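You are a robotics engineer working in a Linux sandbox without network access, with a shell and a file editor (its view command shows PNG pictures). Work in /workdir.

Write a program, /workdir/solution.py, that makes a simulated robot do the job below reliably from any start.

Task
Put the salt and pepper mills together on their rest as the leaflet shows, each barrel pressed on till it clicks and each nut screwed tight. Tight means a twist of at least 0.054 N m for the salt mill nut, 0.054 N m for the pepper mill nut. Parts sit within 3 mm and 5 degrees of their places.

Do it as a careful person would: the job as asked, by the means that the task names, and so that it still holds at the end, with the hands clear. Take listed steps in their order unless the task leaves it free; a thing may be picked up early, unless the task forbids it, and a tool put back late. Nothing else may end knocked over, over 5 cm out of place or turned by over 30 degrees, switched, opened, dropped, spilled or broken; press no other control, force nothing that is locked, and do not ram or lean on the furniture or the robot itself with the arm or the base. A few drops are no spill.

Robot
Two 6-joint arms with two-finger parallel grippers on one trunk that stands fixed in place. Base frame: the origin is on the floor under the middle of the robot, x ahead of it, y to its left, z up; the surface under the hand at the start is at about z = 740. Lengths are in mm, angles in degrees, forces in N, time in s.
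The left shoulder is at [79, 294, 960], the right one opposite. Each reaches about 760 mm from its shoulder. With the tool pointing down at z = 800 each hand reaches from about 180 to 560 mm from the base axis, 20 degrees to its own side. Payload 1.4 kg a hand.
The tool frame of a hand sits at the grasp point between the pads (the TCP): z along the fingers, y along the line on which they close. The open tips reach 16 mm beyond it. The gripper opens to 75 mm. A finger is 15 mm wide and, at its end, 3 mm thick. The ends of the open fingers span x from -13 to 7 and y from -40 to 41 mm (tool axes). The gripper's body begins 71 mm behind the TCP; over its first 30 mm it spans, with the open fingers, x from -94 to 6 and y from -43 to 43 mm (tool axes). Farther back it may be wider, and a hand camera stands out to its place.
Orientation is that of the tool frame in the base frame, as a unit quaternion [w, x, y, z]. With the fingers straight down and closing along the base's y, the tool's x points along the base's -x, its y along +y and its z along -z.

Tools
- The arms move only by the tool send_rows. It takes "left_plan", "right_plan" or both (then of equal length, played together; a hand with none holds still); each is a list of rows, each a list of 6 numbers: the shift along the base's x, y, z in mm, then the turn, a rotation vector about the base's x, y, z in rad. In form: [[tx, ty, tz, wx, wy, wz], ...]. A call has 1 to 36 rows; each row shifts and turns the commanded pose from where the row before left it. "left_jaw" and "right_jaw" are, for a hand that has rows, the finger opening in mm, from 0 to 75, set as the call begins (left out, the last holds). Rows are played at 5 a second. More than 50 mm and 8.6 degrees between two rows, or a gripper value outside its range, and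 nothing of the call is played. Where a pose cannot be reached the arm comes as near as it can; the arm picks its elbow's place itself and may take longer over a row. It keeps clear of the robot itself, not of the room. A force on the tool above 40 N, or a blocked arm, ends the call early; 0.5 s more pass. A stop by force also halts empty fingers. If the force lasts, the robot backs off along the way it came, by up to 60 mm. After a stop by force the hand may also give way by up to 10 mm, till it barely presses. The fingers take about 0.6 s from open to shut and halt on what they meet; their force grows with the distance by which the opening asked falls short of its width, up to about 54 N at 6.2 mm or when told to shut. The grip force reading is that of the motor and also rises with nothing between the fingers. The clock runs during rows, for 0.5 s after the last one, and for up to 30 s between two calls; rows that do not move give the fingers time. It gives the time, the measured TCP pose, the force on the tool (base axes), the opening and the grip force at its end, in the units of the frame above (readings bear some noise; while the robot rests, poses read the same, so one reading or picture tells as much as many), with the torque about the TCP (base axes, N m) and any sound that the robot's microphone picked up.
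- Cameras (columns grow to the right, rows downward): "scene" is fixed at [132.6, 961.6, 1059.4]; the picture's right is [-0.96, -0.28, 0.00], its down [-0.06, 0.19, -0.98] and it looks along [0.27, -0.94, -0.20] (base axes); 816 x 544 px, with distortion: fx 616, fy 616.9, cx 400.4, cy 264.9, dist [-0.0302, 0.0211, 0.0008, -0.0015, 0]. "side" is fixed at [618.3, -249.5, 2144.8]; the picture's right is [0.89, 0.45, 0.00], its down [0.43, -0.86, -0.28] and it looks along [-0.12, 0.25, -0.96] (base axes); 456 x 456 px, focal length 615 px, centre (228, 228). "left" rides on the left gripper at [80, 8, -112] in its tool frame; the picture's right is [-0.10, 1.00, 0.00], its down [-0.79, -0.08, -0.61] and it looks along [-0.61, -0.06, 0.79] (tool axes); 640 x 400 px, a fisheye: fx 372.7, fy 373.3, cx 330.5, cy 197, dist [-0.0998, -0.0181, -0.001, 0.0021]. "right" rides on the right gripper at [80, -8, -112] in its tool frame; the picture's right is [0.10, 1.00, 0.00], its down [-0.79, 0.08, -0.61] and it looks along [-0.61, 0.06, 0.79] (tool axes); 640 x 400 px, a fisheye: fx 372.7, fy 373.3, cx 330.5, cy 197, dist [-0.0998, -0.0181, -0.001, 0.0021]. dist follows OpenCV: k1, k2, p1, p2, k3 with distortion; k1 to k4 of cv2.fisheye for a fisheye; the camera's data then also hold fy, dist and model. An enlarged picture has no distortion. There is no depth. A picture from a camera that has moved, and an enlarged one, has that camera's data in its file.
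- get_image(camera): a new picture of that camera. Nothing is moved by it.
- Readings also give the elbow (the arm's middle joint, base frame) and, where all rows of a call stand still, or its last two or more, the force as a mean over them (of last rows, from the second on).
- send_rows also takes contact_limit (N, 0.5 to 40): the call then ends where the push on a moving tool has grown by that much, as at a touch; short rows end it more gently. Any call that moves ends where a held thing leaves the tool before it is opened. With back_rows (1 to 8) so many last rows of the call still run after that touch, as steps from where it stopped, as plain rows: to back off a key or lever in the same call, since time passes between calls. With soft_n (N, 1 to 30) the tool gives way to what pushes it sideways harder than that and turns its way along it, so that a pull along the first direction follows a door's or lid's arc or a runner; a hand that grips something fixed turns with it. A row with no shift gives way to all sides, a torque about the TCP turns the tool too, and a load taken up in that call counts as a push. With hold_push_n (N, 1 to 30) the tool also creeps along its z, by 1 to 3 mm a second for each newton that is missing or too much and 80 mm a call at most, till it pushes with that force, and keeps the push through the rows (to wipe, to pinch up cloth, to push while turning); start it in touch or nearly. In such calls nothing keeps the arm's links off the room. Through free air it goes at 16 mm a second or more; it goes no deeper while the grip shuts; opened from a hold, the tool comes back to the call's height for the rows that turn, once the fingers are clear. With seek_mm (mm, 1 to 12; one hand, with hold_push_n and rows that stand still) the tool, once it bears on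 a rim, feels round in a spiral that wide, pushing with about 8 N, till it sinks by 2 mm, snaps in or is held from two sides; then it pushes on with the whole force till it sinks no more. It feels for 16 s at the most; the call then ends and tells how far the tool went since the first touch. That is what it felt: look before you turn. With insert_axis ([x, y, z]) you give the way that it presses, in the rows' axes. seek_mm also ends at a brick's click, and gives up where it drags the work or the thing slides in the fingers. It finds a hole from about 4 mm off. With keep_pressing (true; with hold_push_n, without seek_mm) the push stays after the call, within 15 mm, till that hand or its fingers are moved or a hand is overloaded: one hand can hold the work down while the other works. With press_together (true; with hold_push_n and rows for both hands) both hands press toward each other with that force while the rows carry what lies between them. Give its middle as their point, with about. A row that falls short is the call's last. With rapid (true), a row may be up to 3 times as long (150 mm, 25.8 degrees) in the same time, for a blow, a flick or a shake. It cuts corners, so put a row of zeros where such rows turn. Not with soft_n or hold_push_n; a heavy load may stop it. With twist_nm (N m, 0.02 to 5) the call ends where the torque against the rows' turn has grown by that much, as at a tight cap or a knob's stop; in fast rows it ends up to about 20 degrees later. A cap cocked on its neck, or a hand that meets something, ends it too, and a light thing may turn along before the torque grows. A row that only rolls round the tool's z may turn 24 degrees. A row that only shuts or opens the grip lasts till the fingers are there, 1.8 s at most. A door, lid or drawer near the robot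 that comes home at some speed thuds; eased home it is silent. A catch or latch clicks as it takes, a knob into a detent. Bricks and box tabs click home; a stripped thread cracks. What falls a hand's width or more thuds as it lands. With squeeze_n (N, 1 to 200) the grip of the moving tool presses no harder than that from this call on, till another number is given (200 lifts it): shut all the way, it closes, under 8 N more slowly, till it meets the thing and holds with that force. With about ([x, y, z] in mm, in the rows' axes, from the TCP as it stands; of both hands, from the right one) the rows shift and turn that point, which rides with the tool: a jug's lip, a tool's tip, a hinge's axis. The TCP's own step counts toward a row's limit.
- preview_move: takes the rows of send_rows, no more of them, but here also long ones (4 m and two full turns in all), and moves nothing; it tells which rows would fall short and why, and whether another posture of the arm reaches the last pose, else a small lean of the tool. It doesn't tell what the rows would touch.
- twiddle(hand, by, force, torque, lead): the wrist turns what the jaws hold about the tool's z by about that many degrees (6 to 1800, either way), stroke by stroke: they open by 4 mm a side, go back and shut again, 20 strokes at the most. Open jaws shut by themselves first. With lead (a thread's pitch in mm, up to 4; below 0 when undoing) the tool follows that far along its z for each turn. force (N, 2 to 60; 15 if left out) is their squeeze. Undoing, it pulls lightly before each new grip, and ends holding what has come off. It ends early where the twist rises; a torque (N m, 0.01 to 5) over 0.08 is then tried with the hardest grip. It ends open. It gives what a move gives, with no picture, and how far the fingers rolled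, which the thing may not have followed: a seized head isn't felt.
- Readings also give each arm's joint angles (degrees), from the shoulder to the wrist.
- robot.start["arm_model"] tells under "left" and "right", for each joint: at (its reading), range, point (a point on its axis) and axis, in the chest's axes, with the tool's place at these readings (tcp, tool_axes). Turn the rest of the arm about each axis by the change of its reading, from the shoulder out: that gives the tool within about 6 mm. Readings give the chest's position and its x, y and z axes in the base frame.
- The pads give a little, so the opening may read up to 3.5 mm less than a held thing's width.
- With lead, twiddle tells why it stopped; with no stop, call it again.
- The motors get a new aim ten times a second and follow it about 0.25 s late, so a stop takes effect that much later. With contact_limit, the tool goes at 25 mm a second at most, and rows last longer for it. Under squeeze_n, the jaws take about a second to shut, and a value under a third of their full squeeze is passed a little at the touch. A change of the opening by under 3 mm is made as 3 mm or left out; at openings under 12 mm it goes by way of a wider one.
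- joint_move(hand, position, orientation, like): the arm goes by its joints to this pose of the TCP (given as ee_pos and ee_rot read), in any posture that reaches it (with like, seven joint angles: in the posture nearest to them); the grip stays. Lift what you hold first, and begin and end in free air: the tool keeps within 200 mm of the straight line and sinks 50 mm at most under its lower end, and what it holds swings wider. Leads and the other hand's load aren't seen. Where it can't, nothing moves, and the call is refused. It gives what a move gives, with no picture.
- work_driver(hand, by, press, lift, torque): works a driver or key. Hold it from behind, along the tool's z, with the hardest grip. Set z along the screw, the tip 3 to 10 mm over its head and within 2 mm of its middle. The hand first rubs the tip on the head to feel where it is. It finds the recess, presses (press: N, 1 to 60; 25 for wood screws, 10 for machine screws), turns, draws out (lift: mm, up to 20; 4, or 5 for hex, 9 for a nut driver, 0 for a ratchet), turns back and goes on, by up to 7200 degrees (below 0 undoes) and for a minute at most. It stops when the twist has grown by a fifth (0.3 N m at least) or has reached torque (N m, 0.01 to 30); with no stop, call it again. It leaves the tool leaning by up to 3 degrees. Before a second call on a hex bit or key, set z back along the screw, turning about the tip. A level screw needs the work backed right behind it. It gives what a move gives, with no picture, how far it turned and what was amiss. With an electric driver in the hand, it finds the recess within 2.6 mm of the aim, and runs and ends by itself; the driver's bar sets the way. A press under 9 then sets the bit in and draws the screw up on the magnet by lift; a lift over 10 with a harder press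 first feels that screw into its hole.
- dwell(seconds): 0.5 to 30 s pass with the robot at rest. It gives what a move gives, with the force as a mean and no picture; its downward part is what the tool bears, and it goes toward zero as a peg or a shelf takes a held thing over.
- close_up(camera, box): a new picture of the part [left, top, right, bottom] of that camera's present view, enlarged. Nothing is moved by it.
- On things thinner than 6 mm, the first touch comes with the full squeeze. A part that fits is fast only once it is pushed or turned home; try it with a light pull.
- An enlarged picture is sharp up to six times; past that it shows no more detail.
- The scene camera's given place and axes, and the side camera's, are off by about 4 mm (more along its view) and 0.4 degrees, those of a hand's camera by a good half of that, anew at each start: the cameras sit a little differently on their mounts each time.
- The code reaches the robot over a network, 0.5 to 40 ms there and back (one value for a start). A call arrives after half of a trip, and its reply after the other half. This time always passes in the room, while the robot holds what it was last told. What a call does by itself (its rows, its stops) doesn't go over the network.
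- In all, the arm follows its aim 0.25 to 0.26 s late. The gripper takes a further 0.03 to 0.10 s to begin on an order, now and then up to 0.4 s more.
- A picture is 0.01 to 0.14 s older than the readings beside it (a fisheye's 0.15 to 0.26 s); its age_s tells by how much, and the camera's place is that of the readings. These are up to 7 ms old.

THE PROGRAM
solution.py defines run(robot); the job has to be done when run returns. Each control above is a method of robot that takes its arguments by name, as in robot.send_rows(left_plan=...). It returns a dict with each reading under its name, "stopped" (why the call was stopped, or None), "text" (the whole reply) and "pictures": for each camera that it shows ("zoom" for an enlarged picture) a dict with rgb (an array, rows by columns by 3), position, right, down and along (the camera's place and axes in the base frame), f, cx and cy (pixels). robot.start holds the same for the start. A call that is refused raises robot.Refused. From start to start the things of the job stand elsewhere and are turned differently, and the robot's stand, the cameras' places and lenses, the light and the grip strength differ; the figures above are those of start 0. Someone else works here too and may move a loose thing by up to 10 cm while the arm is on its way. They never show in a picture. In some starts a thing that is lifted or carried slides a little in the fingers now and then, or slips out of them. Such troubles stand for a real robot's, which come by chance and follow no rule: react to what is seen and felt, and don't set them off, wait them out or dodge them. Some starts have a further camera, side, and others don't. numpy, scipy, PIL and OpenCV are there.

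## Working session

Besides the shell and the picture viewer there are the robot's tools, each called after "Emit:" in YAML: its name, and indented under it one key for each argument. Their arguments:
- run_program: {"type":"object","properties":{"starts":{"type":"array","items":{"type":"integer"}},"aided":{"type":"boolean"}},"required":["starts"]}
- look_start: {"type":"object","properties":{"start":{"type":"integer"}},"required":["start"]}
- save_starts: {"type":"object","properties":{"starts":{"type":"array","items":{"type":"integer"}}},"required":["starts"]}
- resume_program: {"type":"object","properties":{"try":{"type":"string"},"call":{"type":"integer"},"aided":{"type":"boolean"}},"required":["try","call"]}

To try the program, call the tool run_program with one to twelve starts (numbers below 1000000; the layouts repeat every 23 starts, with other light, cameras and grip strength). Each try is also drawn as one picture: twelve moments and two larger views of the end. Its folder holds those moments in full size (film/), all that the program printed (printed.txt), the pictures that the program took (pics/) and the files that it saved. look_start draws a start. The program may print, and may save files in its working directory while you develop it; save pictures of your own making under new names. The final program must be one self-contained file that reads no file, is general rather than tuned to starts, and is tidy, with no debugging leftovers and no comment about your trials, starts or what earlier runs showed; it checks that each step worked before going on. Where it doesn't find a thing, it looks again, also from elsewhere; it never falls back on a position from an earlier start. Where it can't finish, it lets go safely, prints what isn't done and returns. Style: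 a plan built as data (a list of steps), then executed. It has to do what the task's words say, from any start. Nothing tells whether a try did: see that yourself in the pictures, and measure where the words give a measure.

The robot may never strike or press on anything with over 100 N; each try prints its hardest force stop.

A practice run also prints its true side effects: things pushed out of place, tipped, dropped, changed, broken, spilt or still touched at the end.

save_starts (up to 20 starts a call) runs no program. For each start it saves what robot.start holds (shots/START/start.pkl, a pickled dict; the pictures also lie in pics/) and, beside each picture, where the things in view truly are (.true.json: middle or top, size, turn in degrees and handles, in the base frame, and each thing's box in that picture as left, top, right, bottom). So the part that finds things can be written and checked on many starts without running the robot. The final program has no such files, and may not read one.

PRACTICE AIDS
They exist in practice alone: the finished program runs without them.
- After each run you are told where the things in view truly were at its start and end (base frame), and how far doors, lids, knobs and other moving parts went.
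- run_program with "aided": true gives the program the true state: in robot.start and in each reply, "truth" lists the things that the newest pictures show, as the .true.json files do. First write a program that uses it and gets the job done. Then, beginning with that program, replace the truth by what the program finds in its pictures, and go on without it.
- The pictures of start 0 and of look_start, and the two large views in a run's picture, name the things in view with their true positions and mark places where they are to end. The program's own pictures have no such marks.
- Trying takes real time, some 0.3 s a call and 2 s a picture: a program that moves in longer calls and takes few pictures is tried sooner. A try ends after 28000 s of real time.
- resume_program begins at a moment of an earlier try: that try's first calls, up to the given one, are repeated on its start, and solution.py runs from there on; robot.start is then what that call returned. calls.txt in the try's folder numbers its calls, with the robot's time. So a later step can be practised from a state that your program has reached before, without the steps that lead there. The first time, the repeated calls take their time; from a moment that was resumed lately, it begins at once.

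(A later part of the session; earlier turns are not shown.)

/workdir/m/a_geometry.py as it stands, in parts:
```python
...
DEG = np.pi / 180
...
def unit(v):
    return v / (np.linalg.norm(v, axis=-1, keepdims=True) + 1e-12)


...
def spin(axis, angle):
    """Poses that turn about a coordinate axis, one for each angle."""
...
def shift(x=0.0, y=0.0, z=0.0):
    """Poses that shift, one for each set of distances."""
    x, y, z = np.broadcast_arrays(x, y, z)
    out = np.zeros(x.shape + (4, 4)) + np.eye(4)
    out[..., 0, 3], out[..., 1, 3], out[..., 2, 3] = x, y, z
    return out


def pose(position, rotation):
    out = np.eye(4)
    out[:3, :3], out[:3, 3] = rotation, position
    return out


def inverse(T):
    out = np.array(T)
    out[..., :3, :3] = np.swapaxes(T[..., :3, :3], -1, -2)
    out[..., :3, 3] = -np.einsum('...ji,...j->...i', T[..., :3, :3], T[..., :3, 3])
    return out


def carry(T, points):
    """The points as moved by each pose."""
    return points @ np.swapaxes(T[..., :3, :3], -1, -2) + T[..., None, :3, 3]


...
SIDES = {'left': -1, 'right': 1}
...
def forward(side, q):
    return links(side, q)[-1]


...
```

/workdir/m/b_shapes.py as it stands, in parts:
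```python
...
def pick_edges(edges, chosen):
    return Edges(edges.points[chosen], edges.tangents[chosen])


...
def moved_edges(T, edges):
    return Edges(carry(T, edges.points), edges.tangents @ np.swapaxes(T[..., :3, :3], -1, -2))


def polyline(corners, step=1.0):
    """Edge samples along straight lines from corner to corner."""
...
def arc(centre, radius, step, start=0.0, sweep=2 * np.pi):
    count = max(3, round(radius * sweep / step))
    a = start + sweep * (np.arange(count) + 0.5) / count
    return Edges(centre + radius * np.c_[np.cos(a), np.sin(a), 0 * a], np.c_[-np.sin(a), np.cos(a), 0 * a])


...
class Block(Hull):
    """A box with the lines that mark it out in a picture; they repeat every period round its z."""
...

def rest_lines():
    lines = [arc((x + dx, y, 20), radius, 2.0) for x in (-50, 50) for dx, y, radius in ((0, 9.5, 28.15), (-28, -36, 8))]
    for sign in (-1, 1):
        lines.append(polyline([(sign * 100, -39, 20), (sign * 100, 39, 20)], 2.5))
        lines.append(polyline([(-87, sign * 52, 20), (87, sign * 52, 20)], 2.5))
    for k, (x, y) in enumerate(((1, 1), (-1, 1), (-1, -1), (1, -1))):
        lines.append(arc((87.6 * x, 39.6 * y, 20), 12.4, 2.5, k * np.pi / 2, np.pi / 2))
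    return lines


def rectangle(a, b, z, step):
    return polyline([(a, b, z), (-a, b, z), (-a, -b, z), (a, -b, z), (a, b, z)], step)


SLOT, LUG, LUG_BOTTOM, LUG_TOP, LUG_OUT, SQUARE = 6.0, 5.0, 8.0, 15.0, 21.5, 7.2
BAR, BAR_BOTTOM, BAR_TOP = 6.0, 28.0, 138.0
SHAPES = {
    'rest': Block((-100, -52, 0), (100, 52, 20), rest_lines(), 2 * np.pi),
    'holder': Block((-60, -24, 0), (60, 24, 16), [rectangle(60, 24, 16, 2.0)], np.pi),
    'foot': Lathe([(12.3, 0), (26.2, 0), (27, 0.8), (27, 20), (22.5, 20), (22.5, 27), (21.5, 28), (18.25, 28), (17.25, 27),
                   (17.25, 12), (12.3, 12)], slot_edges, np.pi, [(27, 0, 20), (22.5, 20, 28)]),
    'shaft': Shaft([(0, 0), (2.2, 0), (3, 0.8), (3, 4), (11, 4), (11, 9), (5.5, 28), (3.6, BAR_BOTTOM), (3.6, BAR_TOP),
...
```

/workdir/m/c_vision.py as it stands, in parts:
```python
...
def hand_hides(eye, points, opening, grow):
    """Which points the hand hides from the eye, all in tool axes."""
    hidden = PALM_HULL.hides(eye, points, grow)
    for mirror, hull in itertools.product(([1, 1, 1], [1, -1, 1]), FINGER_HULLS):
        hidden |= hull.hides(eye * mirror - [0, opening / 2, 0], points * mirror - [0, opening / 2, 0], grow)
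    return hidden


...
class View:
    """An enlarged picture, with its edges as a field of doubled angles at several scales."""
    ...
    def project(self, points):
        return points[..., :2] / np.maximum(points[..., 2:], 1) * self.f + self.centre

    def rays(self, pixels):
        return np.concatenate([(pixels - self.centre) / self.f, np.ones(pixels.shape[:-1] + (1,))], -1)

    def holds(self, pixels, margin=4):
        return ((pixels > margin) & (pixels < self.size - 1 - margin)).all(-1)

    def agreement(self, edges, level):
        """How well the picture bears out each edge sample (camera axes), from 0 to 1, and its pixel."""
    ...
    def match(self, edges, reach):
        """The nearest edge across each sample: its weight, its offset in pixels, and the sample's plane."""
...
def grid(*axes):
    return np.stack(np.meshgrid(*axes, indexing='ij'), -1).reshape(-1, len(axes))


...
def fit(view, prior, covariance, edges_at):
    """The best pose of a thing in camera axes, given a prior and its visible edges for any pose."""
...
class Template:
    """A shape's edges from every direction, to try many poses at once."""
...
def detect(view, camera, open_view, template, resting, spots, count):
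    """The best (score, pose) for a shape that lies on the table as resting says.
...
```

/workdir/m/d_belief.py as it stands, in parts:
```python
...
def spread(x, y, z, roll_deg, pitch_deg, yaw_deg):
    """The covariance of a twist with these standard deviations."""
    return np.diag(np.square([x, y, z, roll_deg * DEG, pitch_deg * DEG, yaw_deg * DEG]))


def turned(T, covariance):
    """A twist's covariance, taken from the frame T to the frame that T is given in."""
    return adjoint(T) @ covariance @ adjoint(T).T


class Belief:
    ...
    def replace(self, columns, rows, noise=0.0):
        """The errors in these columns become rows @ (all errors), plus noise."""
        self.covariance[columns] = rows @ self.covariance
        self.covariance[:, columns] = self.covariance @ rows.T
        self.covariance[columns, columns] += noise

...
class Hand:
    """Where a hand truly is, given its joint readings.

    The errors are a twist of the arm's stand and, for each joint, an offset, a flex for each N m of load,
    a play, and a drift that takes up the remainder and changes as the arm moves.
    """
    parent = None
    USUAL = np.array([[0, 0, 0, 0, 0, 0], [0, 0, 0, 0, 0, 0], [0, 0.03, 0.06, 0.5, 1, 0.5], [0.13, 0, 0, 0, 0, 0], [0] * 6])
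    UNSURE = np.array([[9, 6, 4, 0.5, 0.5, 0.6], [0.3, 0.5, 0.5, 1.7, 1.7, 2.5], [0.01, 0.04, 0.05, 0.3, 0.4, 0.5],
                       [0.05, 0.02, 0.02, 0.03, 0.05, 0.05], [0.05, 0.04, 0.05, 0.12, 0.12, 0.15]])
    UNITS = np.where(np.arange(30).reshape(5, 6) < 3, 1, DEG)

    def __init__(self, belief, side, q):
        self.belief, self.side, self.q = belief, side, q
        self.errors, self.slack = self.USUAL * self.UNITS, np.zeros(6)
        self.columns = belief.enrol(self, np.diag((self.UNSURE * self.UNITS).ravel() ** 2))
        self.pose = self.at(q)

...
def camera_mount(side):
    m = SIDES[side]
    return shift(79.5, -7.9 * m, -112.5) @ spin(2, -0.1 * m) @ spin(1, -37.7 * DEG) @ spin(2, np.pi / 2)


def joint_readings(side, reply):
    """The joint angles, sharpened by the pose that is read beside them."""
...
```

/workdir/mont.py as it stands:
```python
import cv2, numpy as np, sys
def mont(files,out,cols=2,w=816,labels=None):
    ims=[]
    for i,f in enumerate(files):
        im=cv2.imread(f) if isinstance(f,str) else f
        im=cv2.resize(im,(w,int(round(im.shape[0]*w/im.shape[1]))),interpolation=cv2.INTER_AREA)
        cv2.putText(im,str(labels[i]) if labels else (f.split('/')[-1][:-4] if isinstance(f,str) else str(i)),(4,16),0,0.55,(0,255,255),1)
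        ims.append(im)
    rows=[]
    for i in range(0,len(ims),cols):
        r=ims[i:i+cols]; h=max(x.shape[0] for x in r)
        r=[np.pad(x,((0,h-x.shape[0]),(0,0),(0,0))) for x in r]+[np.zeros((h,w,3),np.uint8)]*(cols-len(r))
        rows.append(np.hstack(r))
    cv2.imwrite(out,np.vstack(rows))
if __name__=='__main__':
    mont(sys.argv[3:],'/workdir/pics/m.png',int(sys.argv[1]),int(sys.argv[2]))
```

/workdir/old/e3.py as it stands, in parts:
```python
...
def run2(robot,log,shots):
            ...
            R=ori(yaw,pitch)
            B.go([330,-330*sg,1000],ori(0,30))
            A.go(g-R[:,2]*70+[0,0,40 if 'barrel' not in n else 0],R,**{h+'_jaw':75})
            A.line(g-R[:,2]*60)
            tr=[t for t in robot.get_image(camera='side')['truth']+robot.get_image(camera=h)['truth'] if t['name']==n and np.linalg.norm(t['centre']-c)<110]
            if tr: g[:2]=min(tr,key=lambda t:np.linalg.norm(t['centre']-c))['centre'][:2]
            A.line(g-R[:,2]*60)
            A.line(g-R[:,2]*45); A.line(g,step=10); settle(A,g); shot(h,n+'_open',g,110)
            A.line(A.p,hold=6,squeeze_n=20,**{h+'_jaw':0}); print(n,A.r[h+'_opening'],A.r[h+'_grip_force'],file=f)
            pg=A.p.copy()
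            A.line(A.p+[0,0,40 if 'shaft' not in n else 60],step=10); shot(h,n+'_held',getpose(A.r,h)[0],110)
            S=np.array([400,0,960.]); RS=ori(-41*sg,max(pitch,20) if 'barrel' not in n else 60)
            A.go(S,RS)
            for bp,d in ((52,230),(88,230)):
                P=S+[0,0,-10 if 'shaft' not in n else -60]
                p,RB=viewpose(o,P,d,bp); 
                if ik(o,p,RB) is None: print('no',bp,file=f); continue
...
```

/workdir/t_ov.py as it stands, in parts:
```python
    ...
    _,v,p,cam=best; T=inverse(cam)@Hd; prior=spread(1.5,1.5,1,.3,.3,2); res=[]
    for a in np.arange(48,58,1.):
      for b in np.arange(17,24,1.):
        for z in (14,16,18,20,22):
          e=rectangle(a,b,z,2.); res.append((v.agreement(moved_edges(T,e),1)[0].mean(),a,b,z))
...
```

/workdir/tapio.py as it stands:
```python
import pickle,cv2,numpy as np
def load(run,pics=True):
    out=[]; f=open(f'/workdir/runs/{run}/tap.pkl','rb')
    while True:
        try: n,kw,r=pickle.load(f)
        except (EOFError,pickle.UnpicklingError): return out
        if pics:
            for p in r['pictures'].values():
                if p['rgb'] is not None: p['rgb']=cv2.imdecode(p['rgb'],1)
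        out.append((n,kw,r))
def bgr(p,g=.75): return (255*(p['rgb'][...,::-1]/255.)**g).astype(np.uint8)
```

View /workdir/pics/m.png

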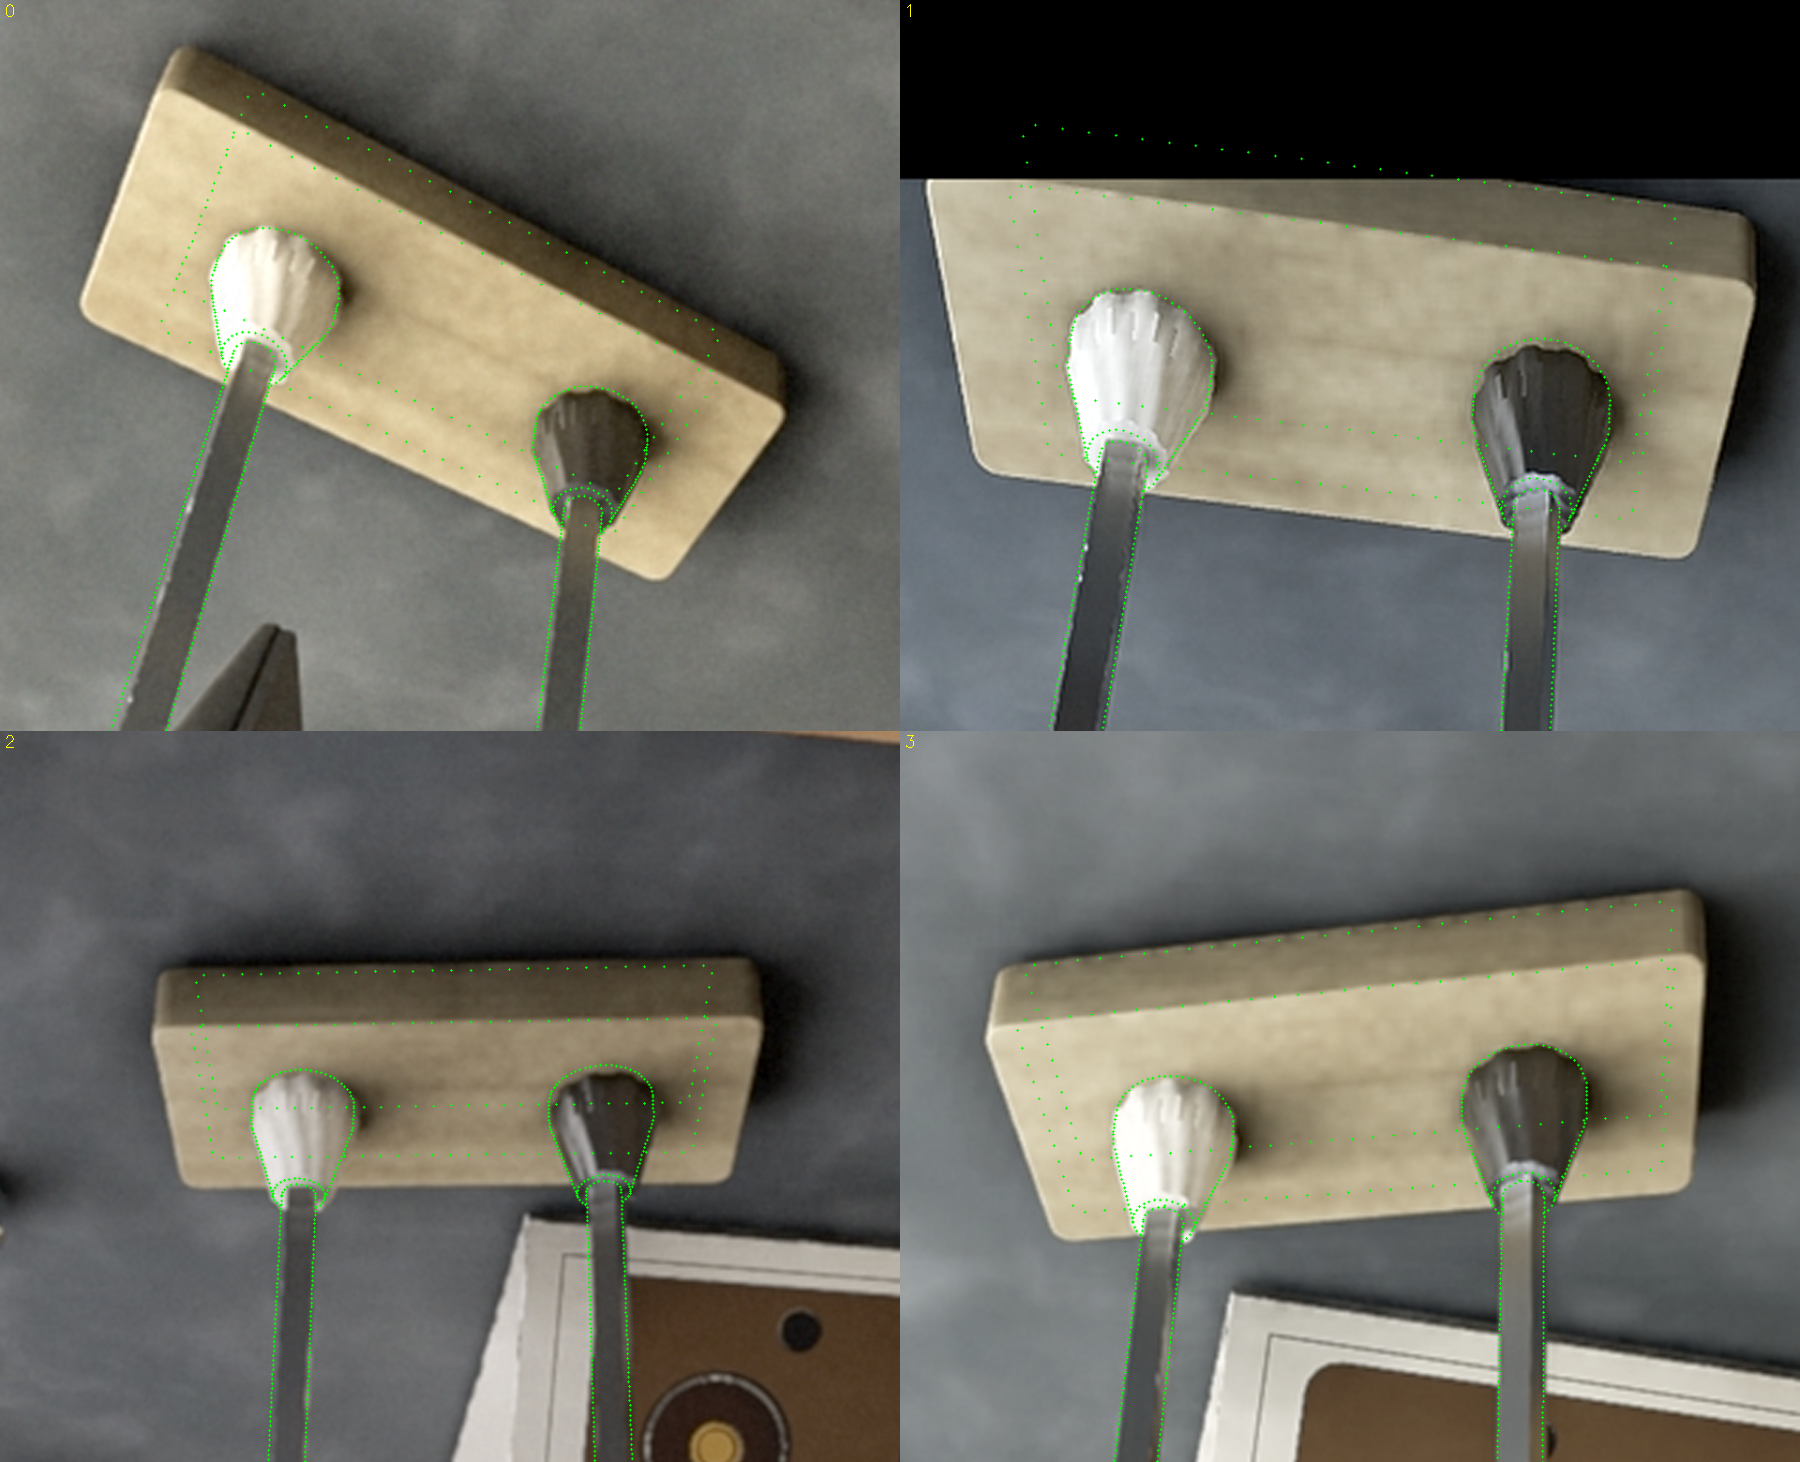

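```bash
cd /workdir && sed -i 's/np.arange(48,58,1.)/np.arange(60,68,.5)/; s/np.arange(17,24,1.)/np.arange(22,28,.5)/; s/for z in (14,16,18,20,22)/for z in (14,15,16,17,18,19,20)/' t_ov.py && export OMP_NUM_THREADS=1; python3 t_ov.py; cat > t_fin.py <<'E'
import sys,pickle; sys.path.insert(0,'m')
from d_belief import *
from tapio import *; from mont import mont
D=pickle.load(open('survey.pkl','rb')); ims=[]
for run in ('014_start1','014_start16'):
  views=D[run][0]
  for s,p,cam,M,q in (views[7],views[15]):
    v=View(p); T=inverse(M)
    for sg in (-1,1):
        u0=(v.project(carry(T,np.array([[0,sg*39,8.]])))[0]-[50,40]).astype(int); K=5
        im=cv2.warpAffine(bgr(p,.5),np.array([[K,0,-K*u0[0]],[0,K,-K*u0[1]]],float),(500,600),flags=cv2.INTER_CUBIC)
        for line in ([(5,37.5,-14),(4,37.5,15),(-6,37.5,15),(-32,37.5,-14)],[(5,46,-14),(4,40.5,15),(4,37.5,15)]):
            e=polyline(np.array(line)*[1,sg,1],1.)
            for u in (v.project(carry(T,e.points))-u0)*K: cv2.circle(im,tuple(u.round().astype(int)),1,(0,255,0),-1)
        ims.append(im)
mont(ims,'pics/m.png',4,480)
E
python3 t_fin.py
```

```text
014_start10 64.0 [[0.87, 62.0, 26.0, 18.0], [0.86, 61.5, 26.0, 18.0], [0.85, 62.0, 26.0, 17.0], [0.85, 62.0, 25.5, 17.0]]
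014_start0 64.0 [[0.68, 62.0, 26.0, 18.0], [0.68, 61.5, 26.0, 18.0], [0.67, 62.0, 25.5, 18.0], [0.67, 61.5, 25.5, 18.0]]
014_start1 63.6 [[0.74, 62.5, 26.0, 18.0], [0.74, 62.0, 26.0, 18.0], [0.73, 62.5, 25.5, 18.0], [0.72, 62.0, 25.5, 18.0]]
014_start7 63.9 [[0.73, 62.0, 26.5, 18.0], [0.73, 62.0, 26.0, 17.0], [0.73, 62.0, 26.0, 18.0], [0.72, 61.5, 26.5, 18.0]]
014_start16 64.1 [[0.66, 62.0, 26.0, 18.0], [0.66, 61.5, 26.0, 18.0], [0.65, 62.5, 26.0, 18.0], [0.63, 61.0, 26.0, 18.0]]
014_start19 63.6 [[0.81, 62.0, 26.0, 17.0], [0.8, 62.5, 26.0, 17.0], [0.79, 62.0, 25.5, 17.0], [0.79, 62.5, 25.5, 17.0]]
```

View /workdir/pics/m.png

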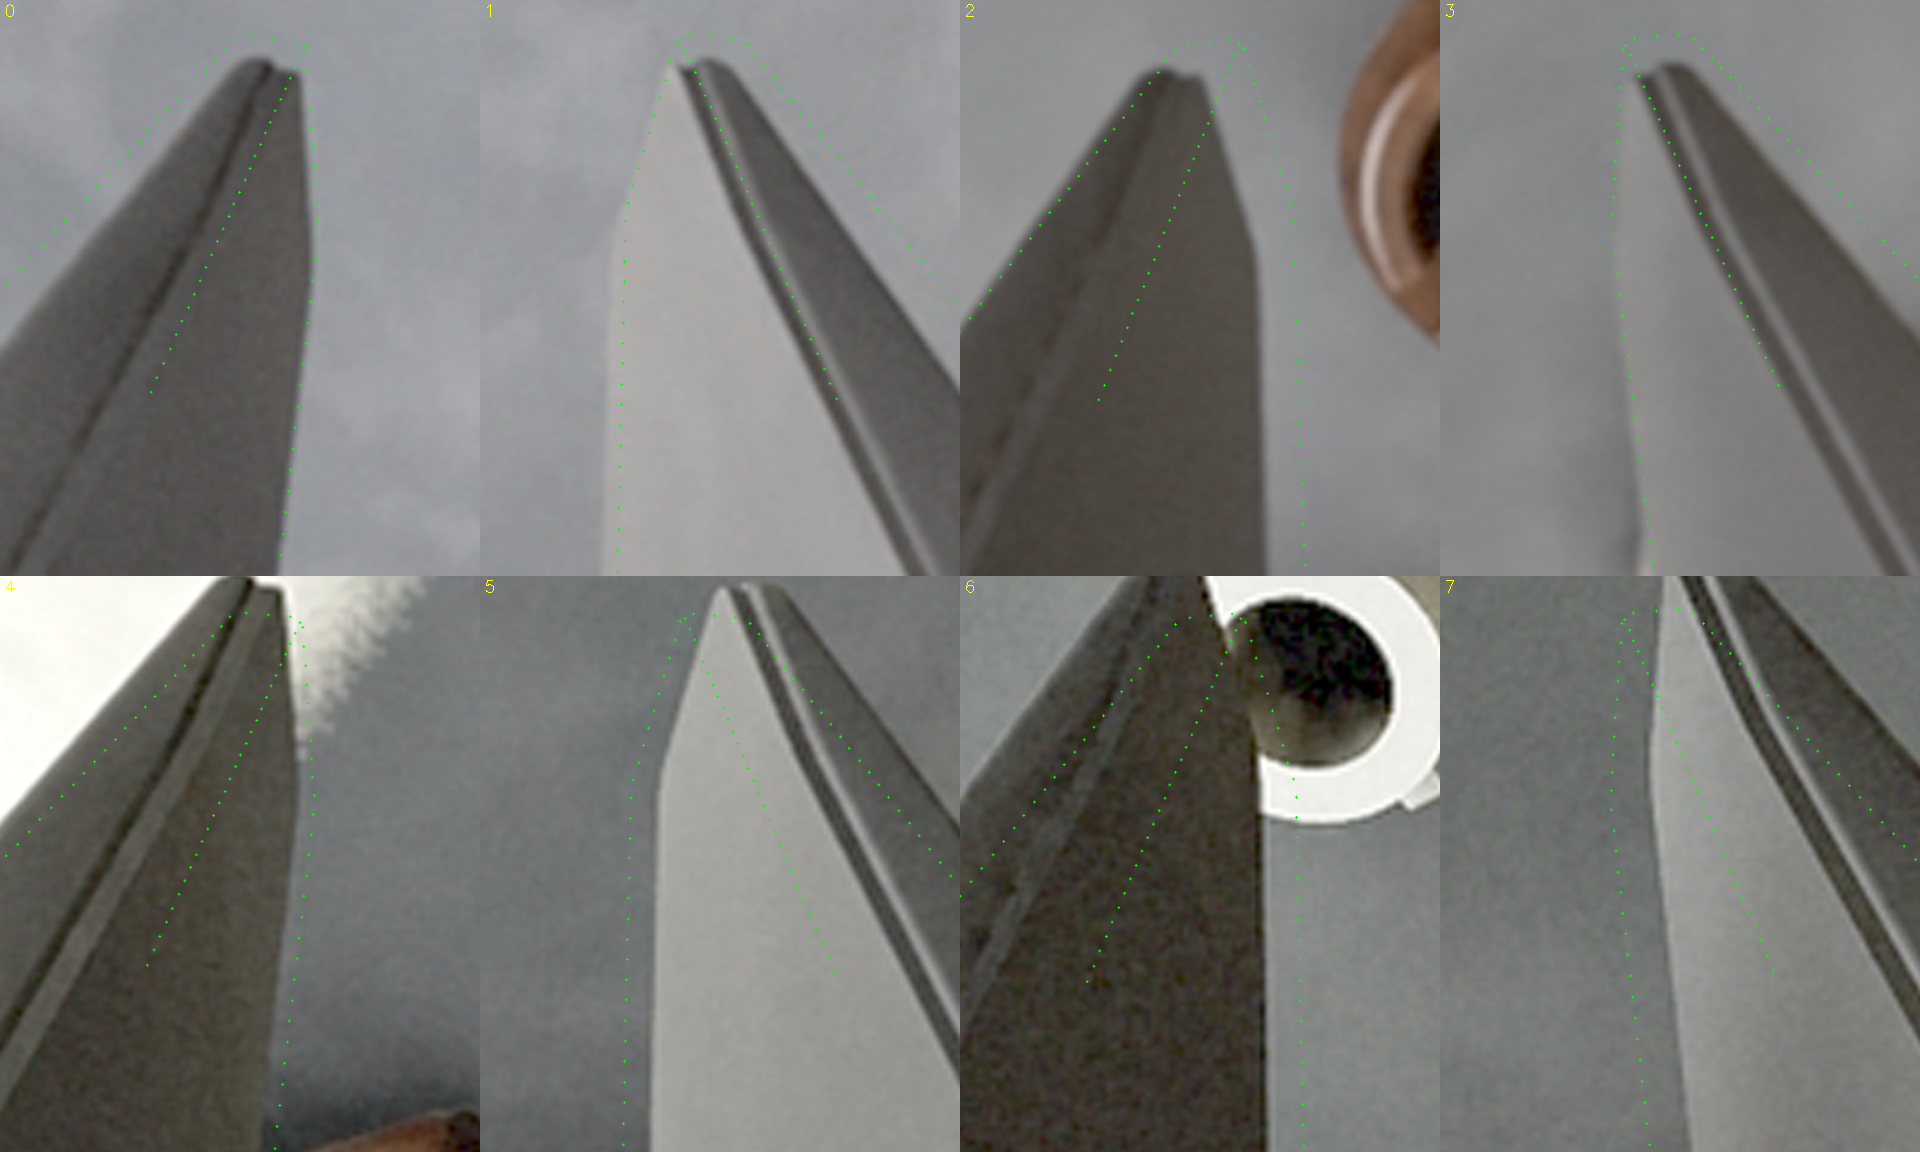

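```bash
cd /workdir && cat > t_fin2.py <<'E'
import sys,pickle; sys.path.insert(0,'m')
from d_belief import *
from tapio import *; from mont import mont
from scipy.optimize import least_squares
np.set_printoptions(precision=2,suppress=True,linewidth=200)
D=pickle.load(open('survey.pkl','rb')); V=[]
for run,(views,_) in D.items():
    st=load(run,False)[0][2]
    for s in SIDES:
        W=[w for w in views if w[0]==s]; p=dict(W[0][1]); p['rgb']=np.median([w[1]['rgb'] for w in W],0).astype(np.uint8)
        g=carry(inverse(forward(s,joint_readings(s,st))),st['pictures'][s]['position'][None])[0]; M=camera_mount(s); M[:3,3]=g
        R=M.copy(); R[:3,:3]=W[-1][3][:3,:3]
        V.append(dict(v=View(p),p=p,M=R,run=run,s=s,g=g,kin=W[-1][3][:3,3]-g,op=st[s+'_opening']))
def lines(a): return [[(a[0],0,15),(a[1],0,a[2]),(a[3],0,-16)],[(4,a[4],15),(4.4,a[6],3),(5,a[5],-14)],[(a[7],0.3,15),(a[7],2.7,15)]]
def edges(a,cnt=(12,14,8,10,5)):
    P=[];T=[]
    for sg in (-1,1):
        segs=[(np.array(p),np.array(q)) for L in lines(a) for p,q in zip(L,L[1:])]
        for (p,q),n in zip(segs,cnt):
            t=(np.arange(n)+.5)/n; P.append((p+(q-p)*t[:,None]+[0,37.5,0])*[1,sg,1]); T.append(np.tile(unit(q-p)*[1,sg,1],(n,1)))
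    return Edges(np.concatenate(P),np.concatenate(T))
a=np.array([3,-7,10,-33,2.6,6.5,4.2,4.]); X=np.zeros((len(V),3))
for i,w in enumerate(V):
    G=grid(*[np.arange(-5,5.1,.5)]*3); e=edges(a); sc=w['v'].agreement(moved_edges(inverse(shift(*G.T)@w['M']),e),1)[0].mean(1)-.002*(G**2).sum(1); X[i]=G[sc.argmax()]
for it,reach in enumerate((6,5,4,3,3,2,2)):
    obs=[]
    for i,w in enumerate(V):
        e=moved_edges(inverse(shift(*X[i])@w['M']),edges(a)); wt,off,pl=w['v'].match(e,reach); n=unit(pl[:,:2]); obs.append((wt,w['v'].project(e.points)+off[:,None]*n,n))
    def f(x):
        e=edges(x[:8]); Y=x[8:].reshape(-1,3)
        return np.r_[np.concatenate([o[0]*((w['v'].project(carry(inverse(shift(*y)@w['M']),e.points))-o[1])*o[2]).sum(1) for o,w,y in zip(obs,V,Y)]),Y.mean(0)*30,(x[:8]-[3,-7,10,-33,2.6,6.5,4.2,4])*.1]
    r=least_squares(f,np.r_[a,X.ravel()],loss='soft_l1',f_scale=.5); a=r.x[:8]; X=r.x[8:].reshape(-1,3); print(a,np.sqrt(np.mean(r.fun**2)))
ims=[]
for w,x in zip(V,X):
    print(w['run'],w['s'],'given',w['g'],'fingers',x,'kin',w['kin'])
    v=w['v']; T=inverse(shift(*x)@w['M'])
    for sg in (-1,1):
        u0=(v.project(carry(T,np.array([[0,sg*39,8.]])))[0]-[50,40]).astype(int); K=4
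        im=cv2.warpAffine(bgr(w['p'],.5),np.array([[K,0,-K*u0[0]],[0,K,-K*u0[1]]],float),(400,480),flags=cv2.INTER_CUBIC)
        for u in (v.project(carry(T,edges(a).points))-u0)*K: cv2.circle(im,tuple(u.round().astype(int)),1,(0,255,0),-1)
        ims.append(im)
mont(ims[:4]+ims[16:20],'pics/m.png',4,330)
E
export OMP_NUM_THREADS=1; python3 t_fin2.py
```

```text
[ 10.47  -7.74  10.79 -27.09   2.46   6.79   4.25   2.42] 1.6162752359007697
[ 11.7   -8.07   9.94 -27.74   2.53   6.86   4.31   2.05] 1.4446809619874836
[ 10.8   -8.36   9.67 -27.62   2.53   6.87   4.31   1.99] 1.3803775001388527
[ 12.27  -8.33   9.67 -27.56   2.56   6.92   4.37   2.01] 1.292861156646724
[ 12.75  -8.34   9.68 -27.53   2.58   6.93   4.36   2.  ] 1.2942064576444123
[ 15.93  -8.25   9.75 -27.42   2.59   6.96   4.4    1.99] 1.1983084906835966
[ 22.77  -8.17   9.94 -27.33   2.56   6.94   4.39   1.92] 1.1716213174877592
014_start10 left given [  79.98    8.23 -112.46] fingers [ 1.42  0.73 -0.22] kin [-0.04 -0.47  1.79]
014_start10 right given [  79.31   -8.62 -112.99] fingers [-0.31  0.48 -3.83] kin [-0.76  0.32 -1.06]
014_start0 left given [  78.86    7.83 -112.57] fingers [-0.95 -0.35 -0.73] kin [0.46 0.03 2.73]
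014_start0 right given [  80.65   -7.58 -113.05] fingers [-0.24 -0.18  5.24] kin [-2.38 -0.16  1.1 ]
014_start1 left given [  79.56    7.33 -112.24] fingers [-0.36  0.54 -0.21] kin [ 0.13 -0.3  -0.4 ]
014_start1 right given [  78.56   -7.24 -113.16] fingers [ 0.48 -0.73 -1.22] kin [-1.41 -0.96  2.66]
014_start7 left given [  80.09    8.4  -112.67] fingers [-0.65 -1.14 -2.07] kin [-0.72 -0.27  0.58]
014_start7 right given [  79.48   -9.2  -113.11] fingers [-4.71  1.68  0.55] kin [-3.85  2.26  0.5 ]
014_start16 left given [  78.97    8.33 -112.21] fingers [-4.89 -0.21  2.22] kin [0.17 0.32 1.78]
014_start16 right given [  80.41   -7.76 -112.66] fingers [-0.59  0.12  5.43] kin [-2.45  0.14  0.86]
014_start19 left given [  79.94    8.74 -112.52] fingers [-1.61 -1.9  -2.81] kin [ 0.83 -0.82  0.64]
014_start19 right given [  79.82   -9.15 -112.95] fingers [-1.18  2.58 -2.36] kin [-0.94  1.24 -1.44]
```

View /workdir/pics/m.png

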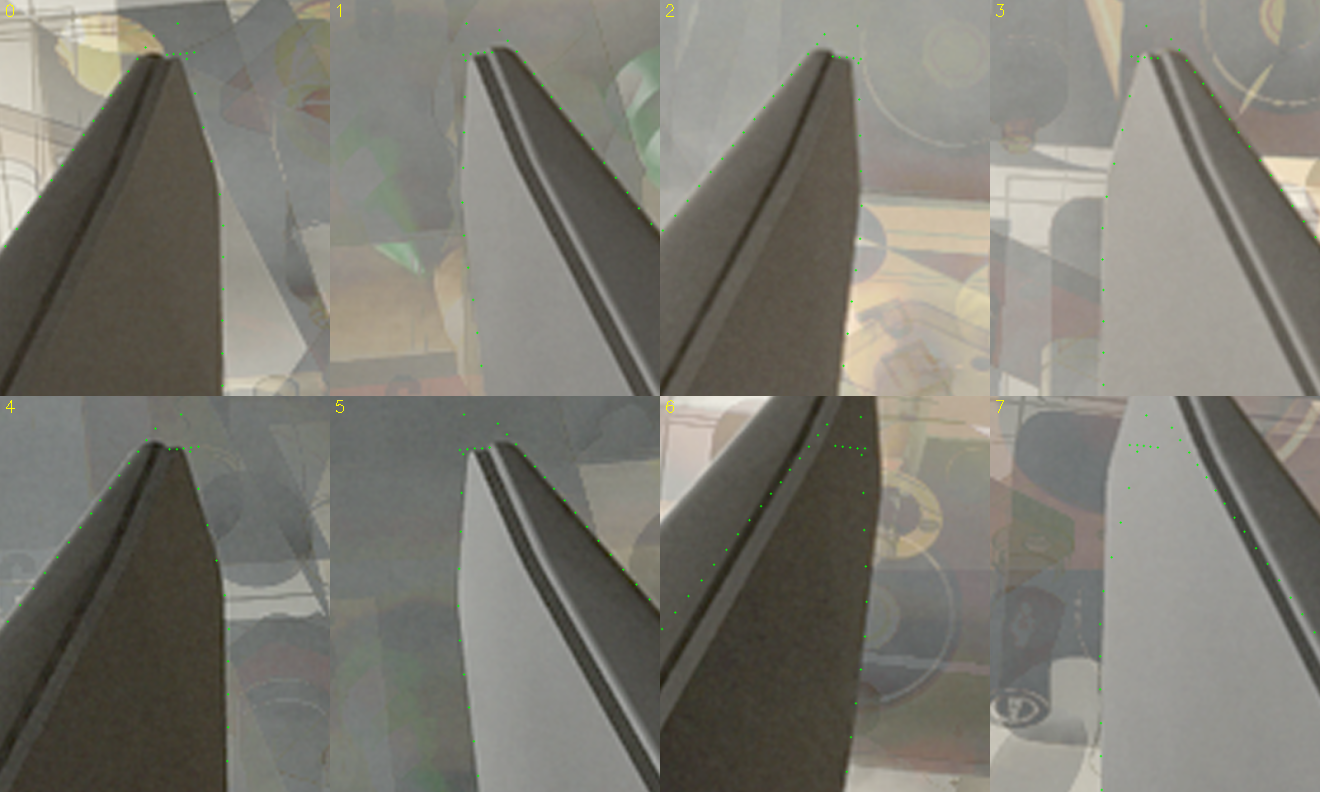

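```bash
cd /workdir && python3 - <<'E'
s=open('t_fin2.py').read()
s=s.replace("[(a[0],0,15),(a[1],0,a[2]),(a[3],0,-16)]","[(a[7],0,15+a[0]),(a[1],0,a[2]),(a[3],0,-16)]").replace("(a[7],0.3,15),(a[7],2.7,15)","(a[7],0.2,15+a[0]),(a[7],1.4,15+a[0])")
s=s.replace("[3,-7,10,-33,2.6,6.5,4.2,4.]","[0,-8.2,9.8,-27.4,2.56,6.9,4.4,2.]").replace("[3,-7,10,-33,2.6,6.5,4.2,4])*.1","[0,-8.2,9.8,-27.4,2.56,6.9,4.4,2.])*[30,.1,.1,.1,.1,.1,.1,.1]")
s=s.replace("G=grid(*[np.arange(-5,5.1,.5)]*3)","G=grid(np.arange(-8,8.1,.5),np.arange(-4,4.1,.4),np.arange(-8,8.1,.5))").replace("-.002*(G**2)","-.0005*(G**2)").replace("(6,5,4,3,3,2,2)","(3,3,2,2)")
s=s.replace("ims[:4]+ims[16:20]","ims[4:8]+ims[16:20]")
open('t_fin2.py','w').write(s)
E
export OMP_NUM_THREADS=1; python3 t_fin2.py
```

```text
[ -1.84  -8.44  10.97 -28.55   2.44   6.87   4.32   3.31] 2.6049397713146702
[ -2.52  -8.19  11.25 -28.54   2.45   6.88   4.34   3.73] 2.9806839515272654
[ -2.58  -8.12  11.33 -28.57   2.45   6.87   4.33   3.74] 3.0215033472488644
[ -2.6   -8.08  11.37 -28.58   2.45   6.87   4.33   3.74] 3.0353588338644957
014_start10 left given [  79.98    8.23 -112.46] fingers [1.09 0.72 0.86] kin [-0.04 -0.47  1.79]
014_start10 right given [  79.31   -8.62 -112.99] fingers [-0.63  0.52 -2.83] kin [-0.76  0.32 -1.06]
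014_start0 left given [  78.86    7.83 -112.57] fingers [-1.26 -0.35  0.32] kin [0.46 0.03 2.73]
014_start0 right given [  80.65   -7.58 -113.05] fingers [-5.53 -0.27  0.15] kin [-2.38 -0.16  1.1 ]
014_start1 left given [  79.56    7.33 -112.24] fingers [-0.68  0.52  0.78] kin [ 0.13 -0.3  -0.4 ]
014_start1 right given [  78.56   -7.24 -113.16] fingers [ 0.19 -0.7  -0.3 ] kin [-1.41 -0.96  2.66]
014_start7 left given [  80.09    8.4  -112.67] fingers [-0.95 -1.16 -1.14] kin [-0.72 -0.27  0.58]
014_start7 right given [  79.48   -9.2  -113.11] fingers [-5.    1.69  1.62] kin [-3.85  2.26  0.5 ]
014_start16 left given [  78.97    8.33 -112.21] fingers [-5.2  -0.23  3.35] kin [0.17 0.32 1.78]
014_start16 right given [  80.41   -7.76 -112.66] fingers [-5.74  0.04  0.9 ] kin [-2.45  0.14  0.86]
014_start19 left given [  79.94    8.74 -112.52] fingers [-1.93 -1.9  -1.65] kin [ 0.83 -0.82  0.64]
014_start19 right given [  79.82   -9.15 -112.95] fingers [-1.48  2.62 -1.36] kin [-0.94  1.24 -1.44]
```

View /workdir/pics/m.png

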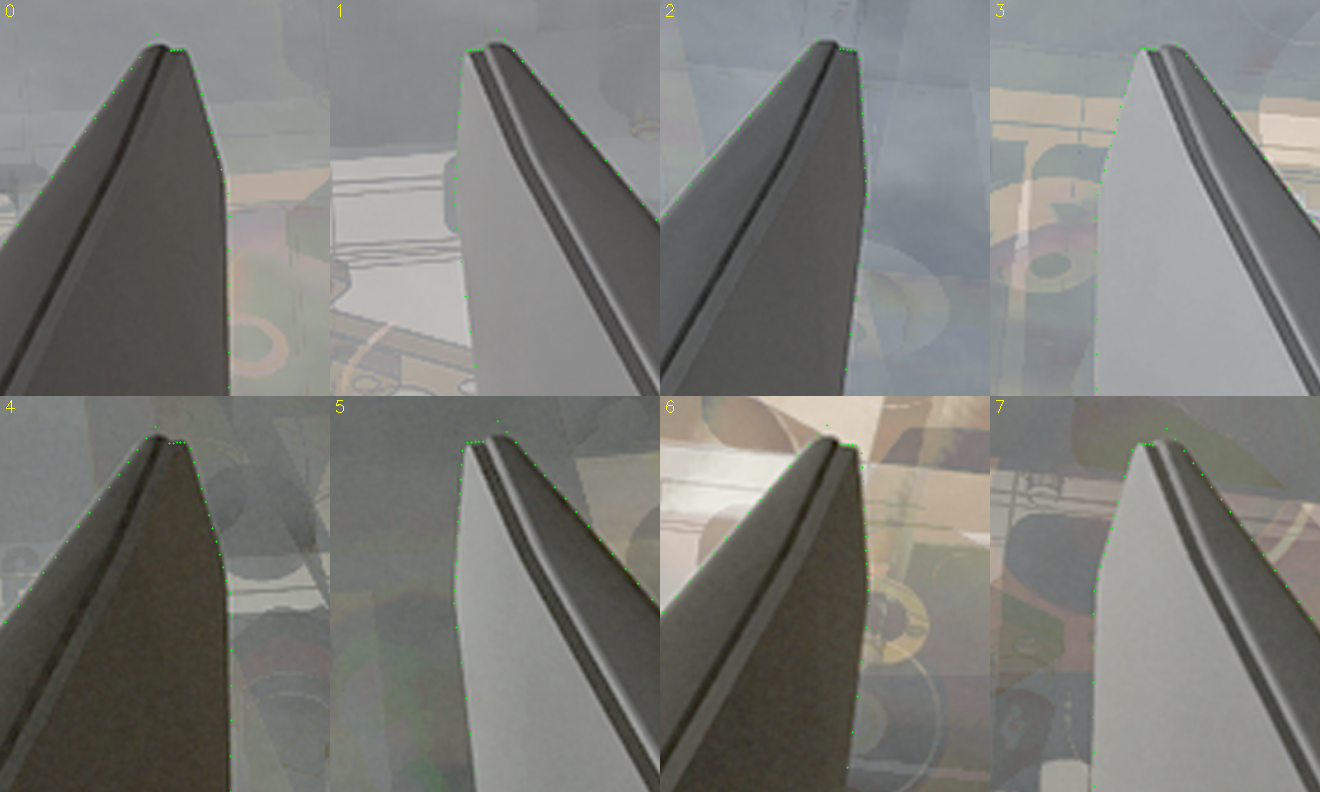

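```bash
cd /workdir && python3 - <<'E'
s=open('m/b_shapes.py').read()
a=s.index('def rest_lines():'); b=s.index('SLOT, LUG')
s=s[:a]+'''def rounded_rectangle(a, b, z, radius):
    lines = []
    for k, (x, y) in enumerate(((1, 1), (-1, 1), (-1, -1), (1, -1))):
        lines.append(arc((x * (a - radius), y * (b - radius), z), radius, 2.0, k * np.pi / 2, np.pi / 2))
        ends = [(x * a, radius - b, z), (x * a, b - radius, z)] if x == y else [(radius - a, y * b, z), (a - radius, y * b, z)]
        lines.append(polyline(ends, 2.0))
    return lines


def rest_lines():
    """The rest's outline, its two recesses and the dot beside each."""
    circles = [arc((x + dx, y, 20), radius, 2.0) for x in (-50, 50) for dx, y, radius in ((0, 9.5, 28.15), (-28, -36, 8))]
    return rounded_rectangle(100, 52, 20, 12.4) + circles


def finger_lines():
    """The outline of the open fingertips as the hand's camera sees it."""
    corners = (((5.2, 37.5, 12.7), (-6.6, 37.5, 11.7), (-27.1, 37.5, -15.7)),
               ((5.55, 40.23, 13.5), (5.9, 41.83, 3.3), (6.5, 44.37, -13.7)), ((5.2, 37.7, 12.7), (5.2, 38.9, 12.7)))
    return [polyline(np.array(line) * (1, sign, 1), step) for sign in (-1, 1) for line, step in zip(corners, (1, 1, 0.2))]


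'''+s[b:]
s=s.replace("Block((-60, -24, 0), (60, 24, 16), [rectangle(60, 24, 16, 2.0)], np.pi),","Block((-62, -26, 0), (62, 26, 18), rounded_rectangle(62, 26, 18, 5), np.pi),\n    'fingers': Block((-28, -45, -16), (7, 45, 16), finger_lines(), 2 * np.pi),")
open('m/b_shapes.py','w').write(s)
s=open('m/d_belief.py').read()
s=s.replace("USUAL = np.array([[0, 0, 0, 0, 0, 0], [0, 0, 0, 0, 0, 0], [0, 0.03, 0.06, 0.5, 1, 0.5]","USUAL = np.array([[0, 0, -3, 0, -0.4, 0], [0] * 6, [0, 0.03, 0.05, 0.45, 1, 0.5]").replace("[0.05, 0.04, 0.05, 0.12, 0.12, 0.15]","[0.07, 0.04, 0.05, 0.12, 0.12, 0.15]")
open('m/d_belief.py','w').write(s)
E
cat > t_det.py <<'E'
import sys,time,pickle; sys.path.insert(0,'m')
from d_belief import *
from tapio import *; from mont import mont
np.set_printoptions(precision=2,suppress=True,linewidth=200)
TP={k:Template(s) for k,s in SHAPES.items() if k not in('shaft','fingers')}
REST={k:np.eye(4) for k in TP}; REST['barrel']=shift(z=26.3)@spin(1,91.2*DEG)@shift(z=-42)
D=pickle.load(open('survey.pkl','rb')); rows=[]
for run,(views,TH) in D.items():
  S=[T[:3,3] for n,k,T in TH if k=='shaft']; tr=[(k,carry(T,SHAPES[k].centre[None])[0]) for n,k,T in TH if k!='shaft']+[('holder',(S[0]+S[1])/2)]
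  for iv,(side,p,cam,M,q) in enumerate(views):
    v=View(p); px=grid(np.arange(80)*8+4.,np.arange(80)*8+4.)[:,::-1]
    ov=~hand_hides(M[:3,3],carry(M,v.rays(px)*300),75,3).reshape(80,80)
    crest=(np.hypot(*v.fields['crest'].transpose(2,0,1))>.5)&cv2.resize(ov.astype(np.uint8),(640,640),interpolation=0).astype(bool)
    def spots(step):
        g=grid(np.arange(170,820,step),np.arange(-600,550,step)); X=carry(inverse(cam),np.c_[g,0*g[:,0]+750]); u=v.project(X); ok=v.holds(u,10)&(X[:,2]<600); g,u=g[ok],u[ok].astype(int)
        return g[ov[u[:,1]//8,u[:,0]//8]]
    for k in TP:
        for sc,T in detect(v,cam,ov,TP[k],REST[k],spots,4):
            if sc<.35: continue
            c=carry(T,SHAPES[k].centre[None])[0]; nk,nc=min(tr,key=lambda t:np.linalg.norm(c[:2]-t[1][:2])); d=np.linalg.norm(c[:2]-nc[:2])
            Mo=inverse(cam)@T; e=SHAPES[k].edges(inverse(Mo)[:3,3]); u=v.project(carry(Mo,e.points)); ppm=v.f/Mo[2,3]
            m=np.full((640,640),1,np.uint8); cv2.fillConvexPoly(m,cv2.convexHull(u.astype(np.int32)),0); dist=cv2.distanceTransform(m,cv2.DIST_L2,3)/ppm
            ring=(dist>1.5)&(dist<14); cl=crest[ring].mean()*ppm
            def edges_at(T):
                e=SHAPES[k].edges(inverse(T)[:3,3]); X=carry(T,e.points); return pick_edges(e,v.holds(v.project(X))&~hand_hides(M[:3,3],carry(M,X),75,2))
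            F=fit(v,Mo,turned(inverse(REST[k]),spread(1.5,1.5,1,.3,.3,1.5)),edges_at)
            rows.append((run,iv,k,sc,cl,F.support if F else 0,len(F.points)/len(e.points) if F else 0,'T' if nk==k and d<8 else 'O' if d<(100 if nk=='rest' else 62 if nk=='holder' else 35) else 'F',c.round(),nc.round()))
pickle.dump(rows,open('det.pkl','wb'))
E
export OMP_NUM_THREADS=1; time python3 t_det.py; cat > t_det2.py <<'E'
import pickle,numpy as np,cv2
from mont import mont
rows=pickle.load(open('det.pkl','rb')); ims=[]; K=['rest','holder','foot','ring','sleeve','barrel','collar','head','nut']
for k in K:
    im=np.zeros((400,440,3),np.uint8)
    for g in np.arange(0,1,.1): cv2.line(im,(0,int(400-g*400)),(440,int(400-g*400)),(50,50,50)); cv2.line(im,(int(g*1400),0),(int(g*1400),400),(50,50,50))
    for r in rows:
        if r[2]==k and r[6]>.6: cv2.circle(im,(int(r[4]*1400)+3,int(400-r[5]*400)),3,{'T':(0,255,0),'O':(255,150,0),'F':(0,0,255)}[r[7]],-1 if r[7]=='T' else 1)
    ims.append(im)
mont(ims,'pics/m.png',3,440,K)
E
python3 t_det2.py
```

```text
real	1m53.949s
user	1m53.820s
sys	0m1.476s
```

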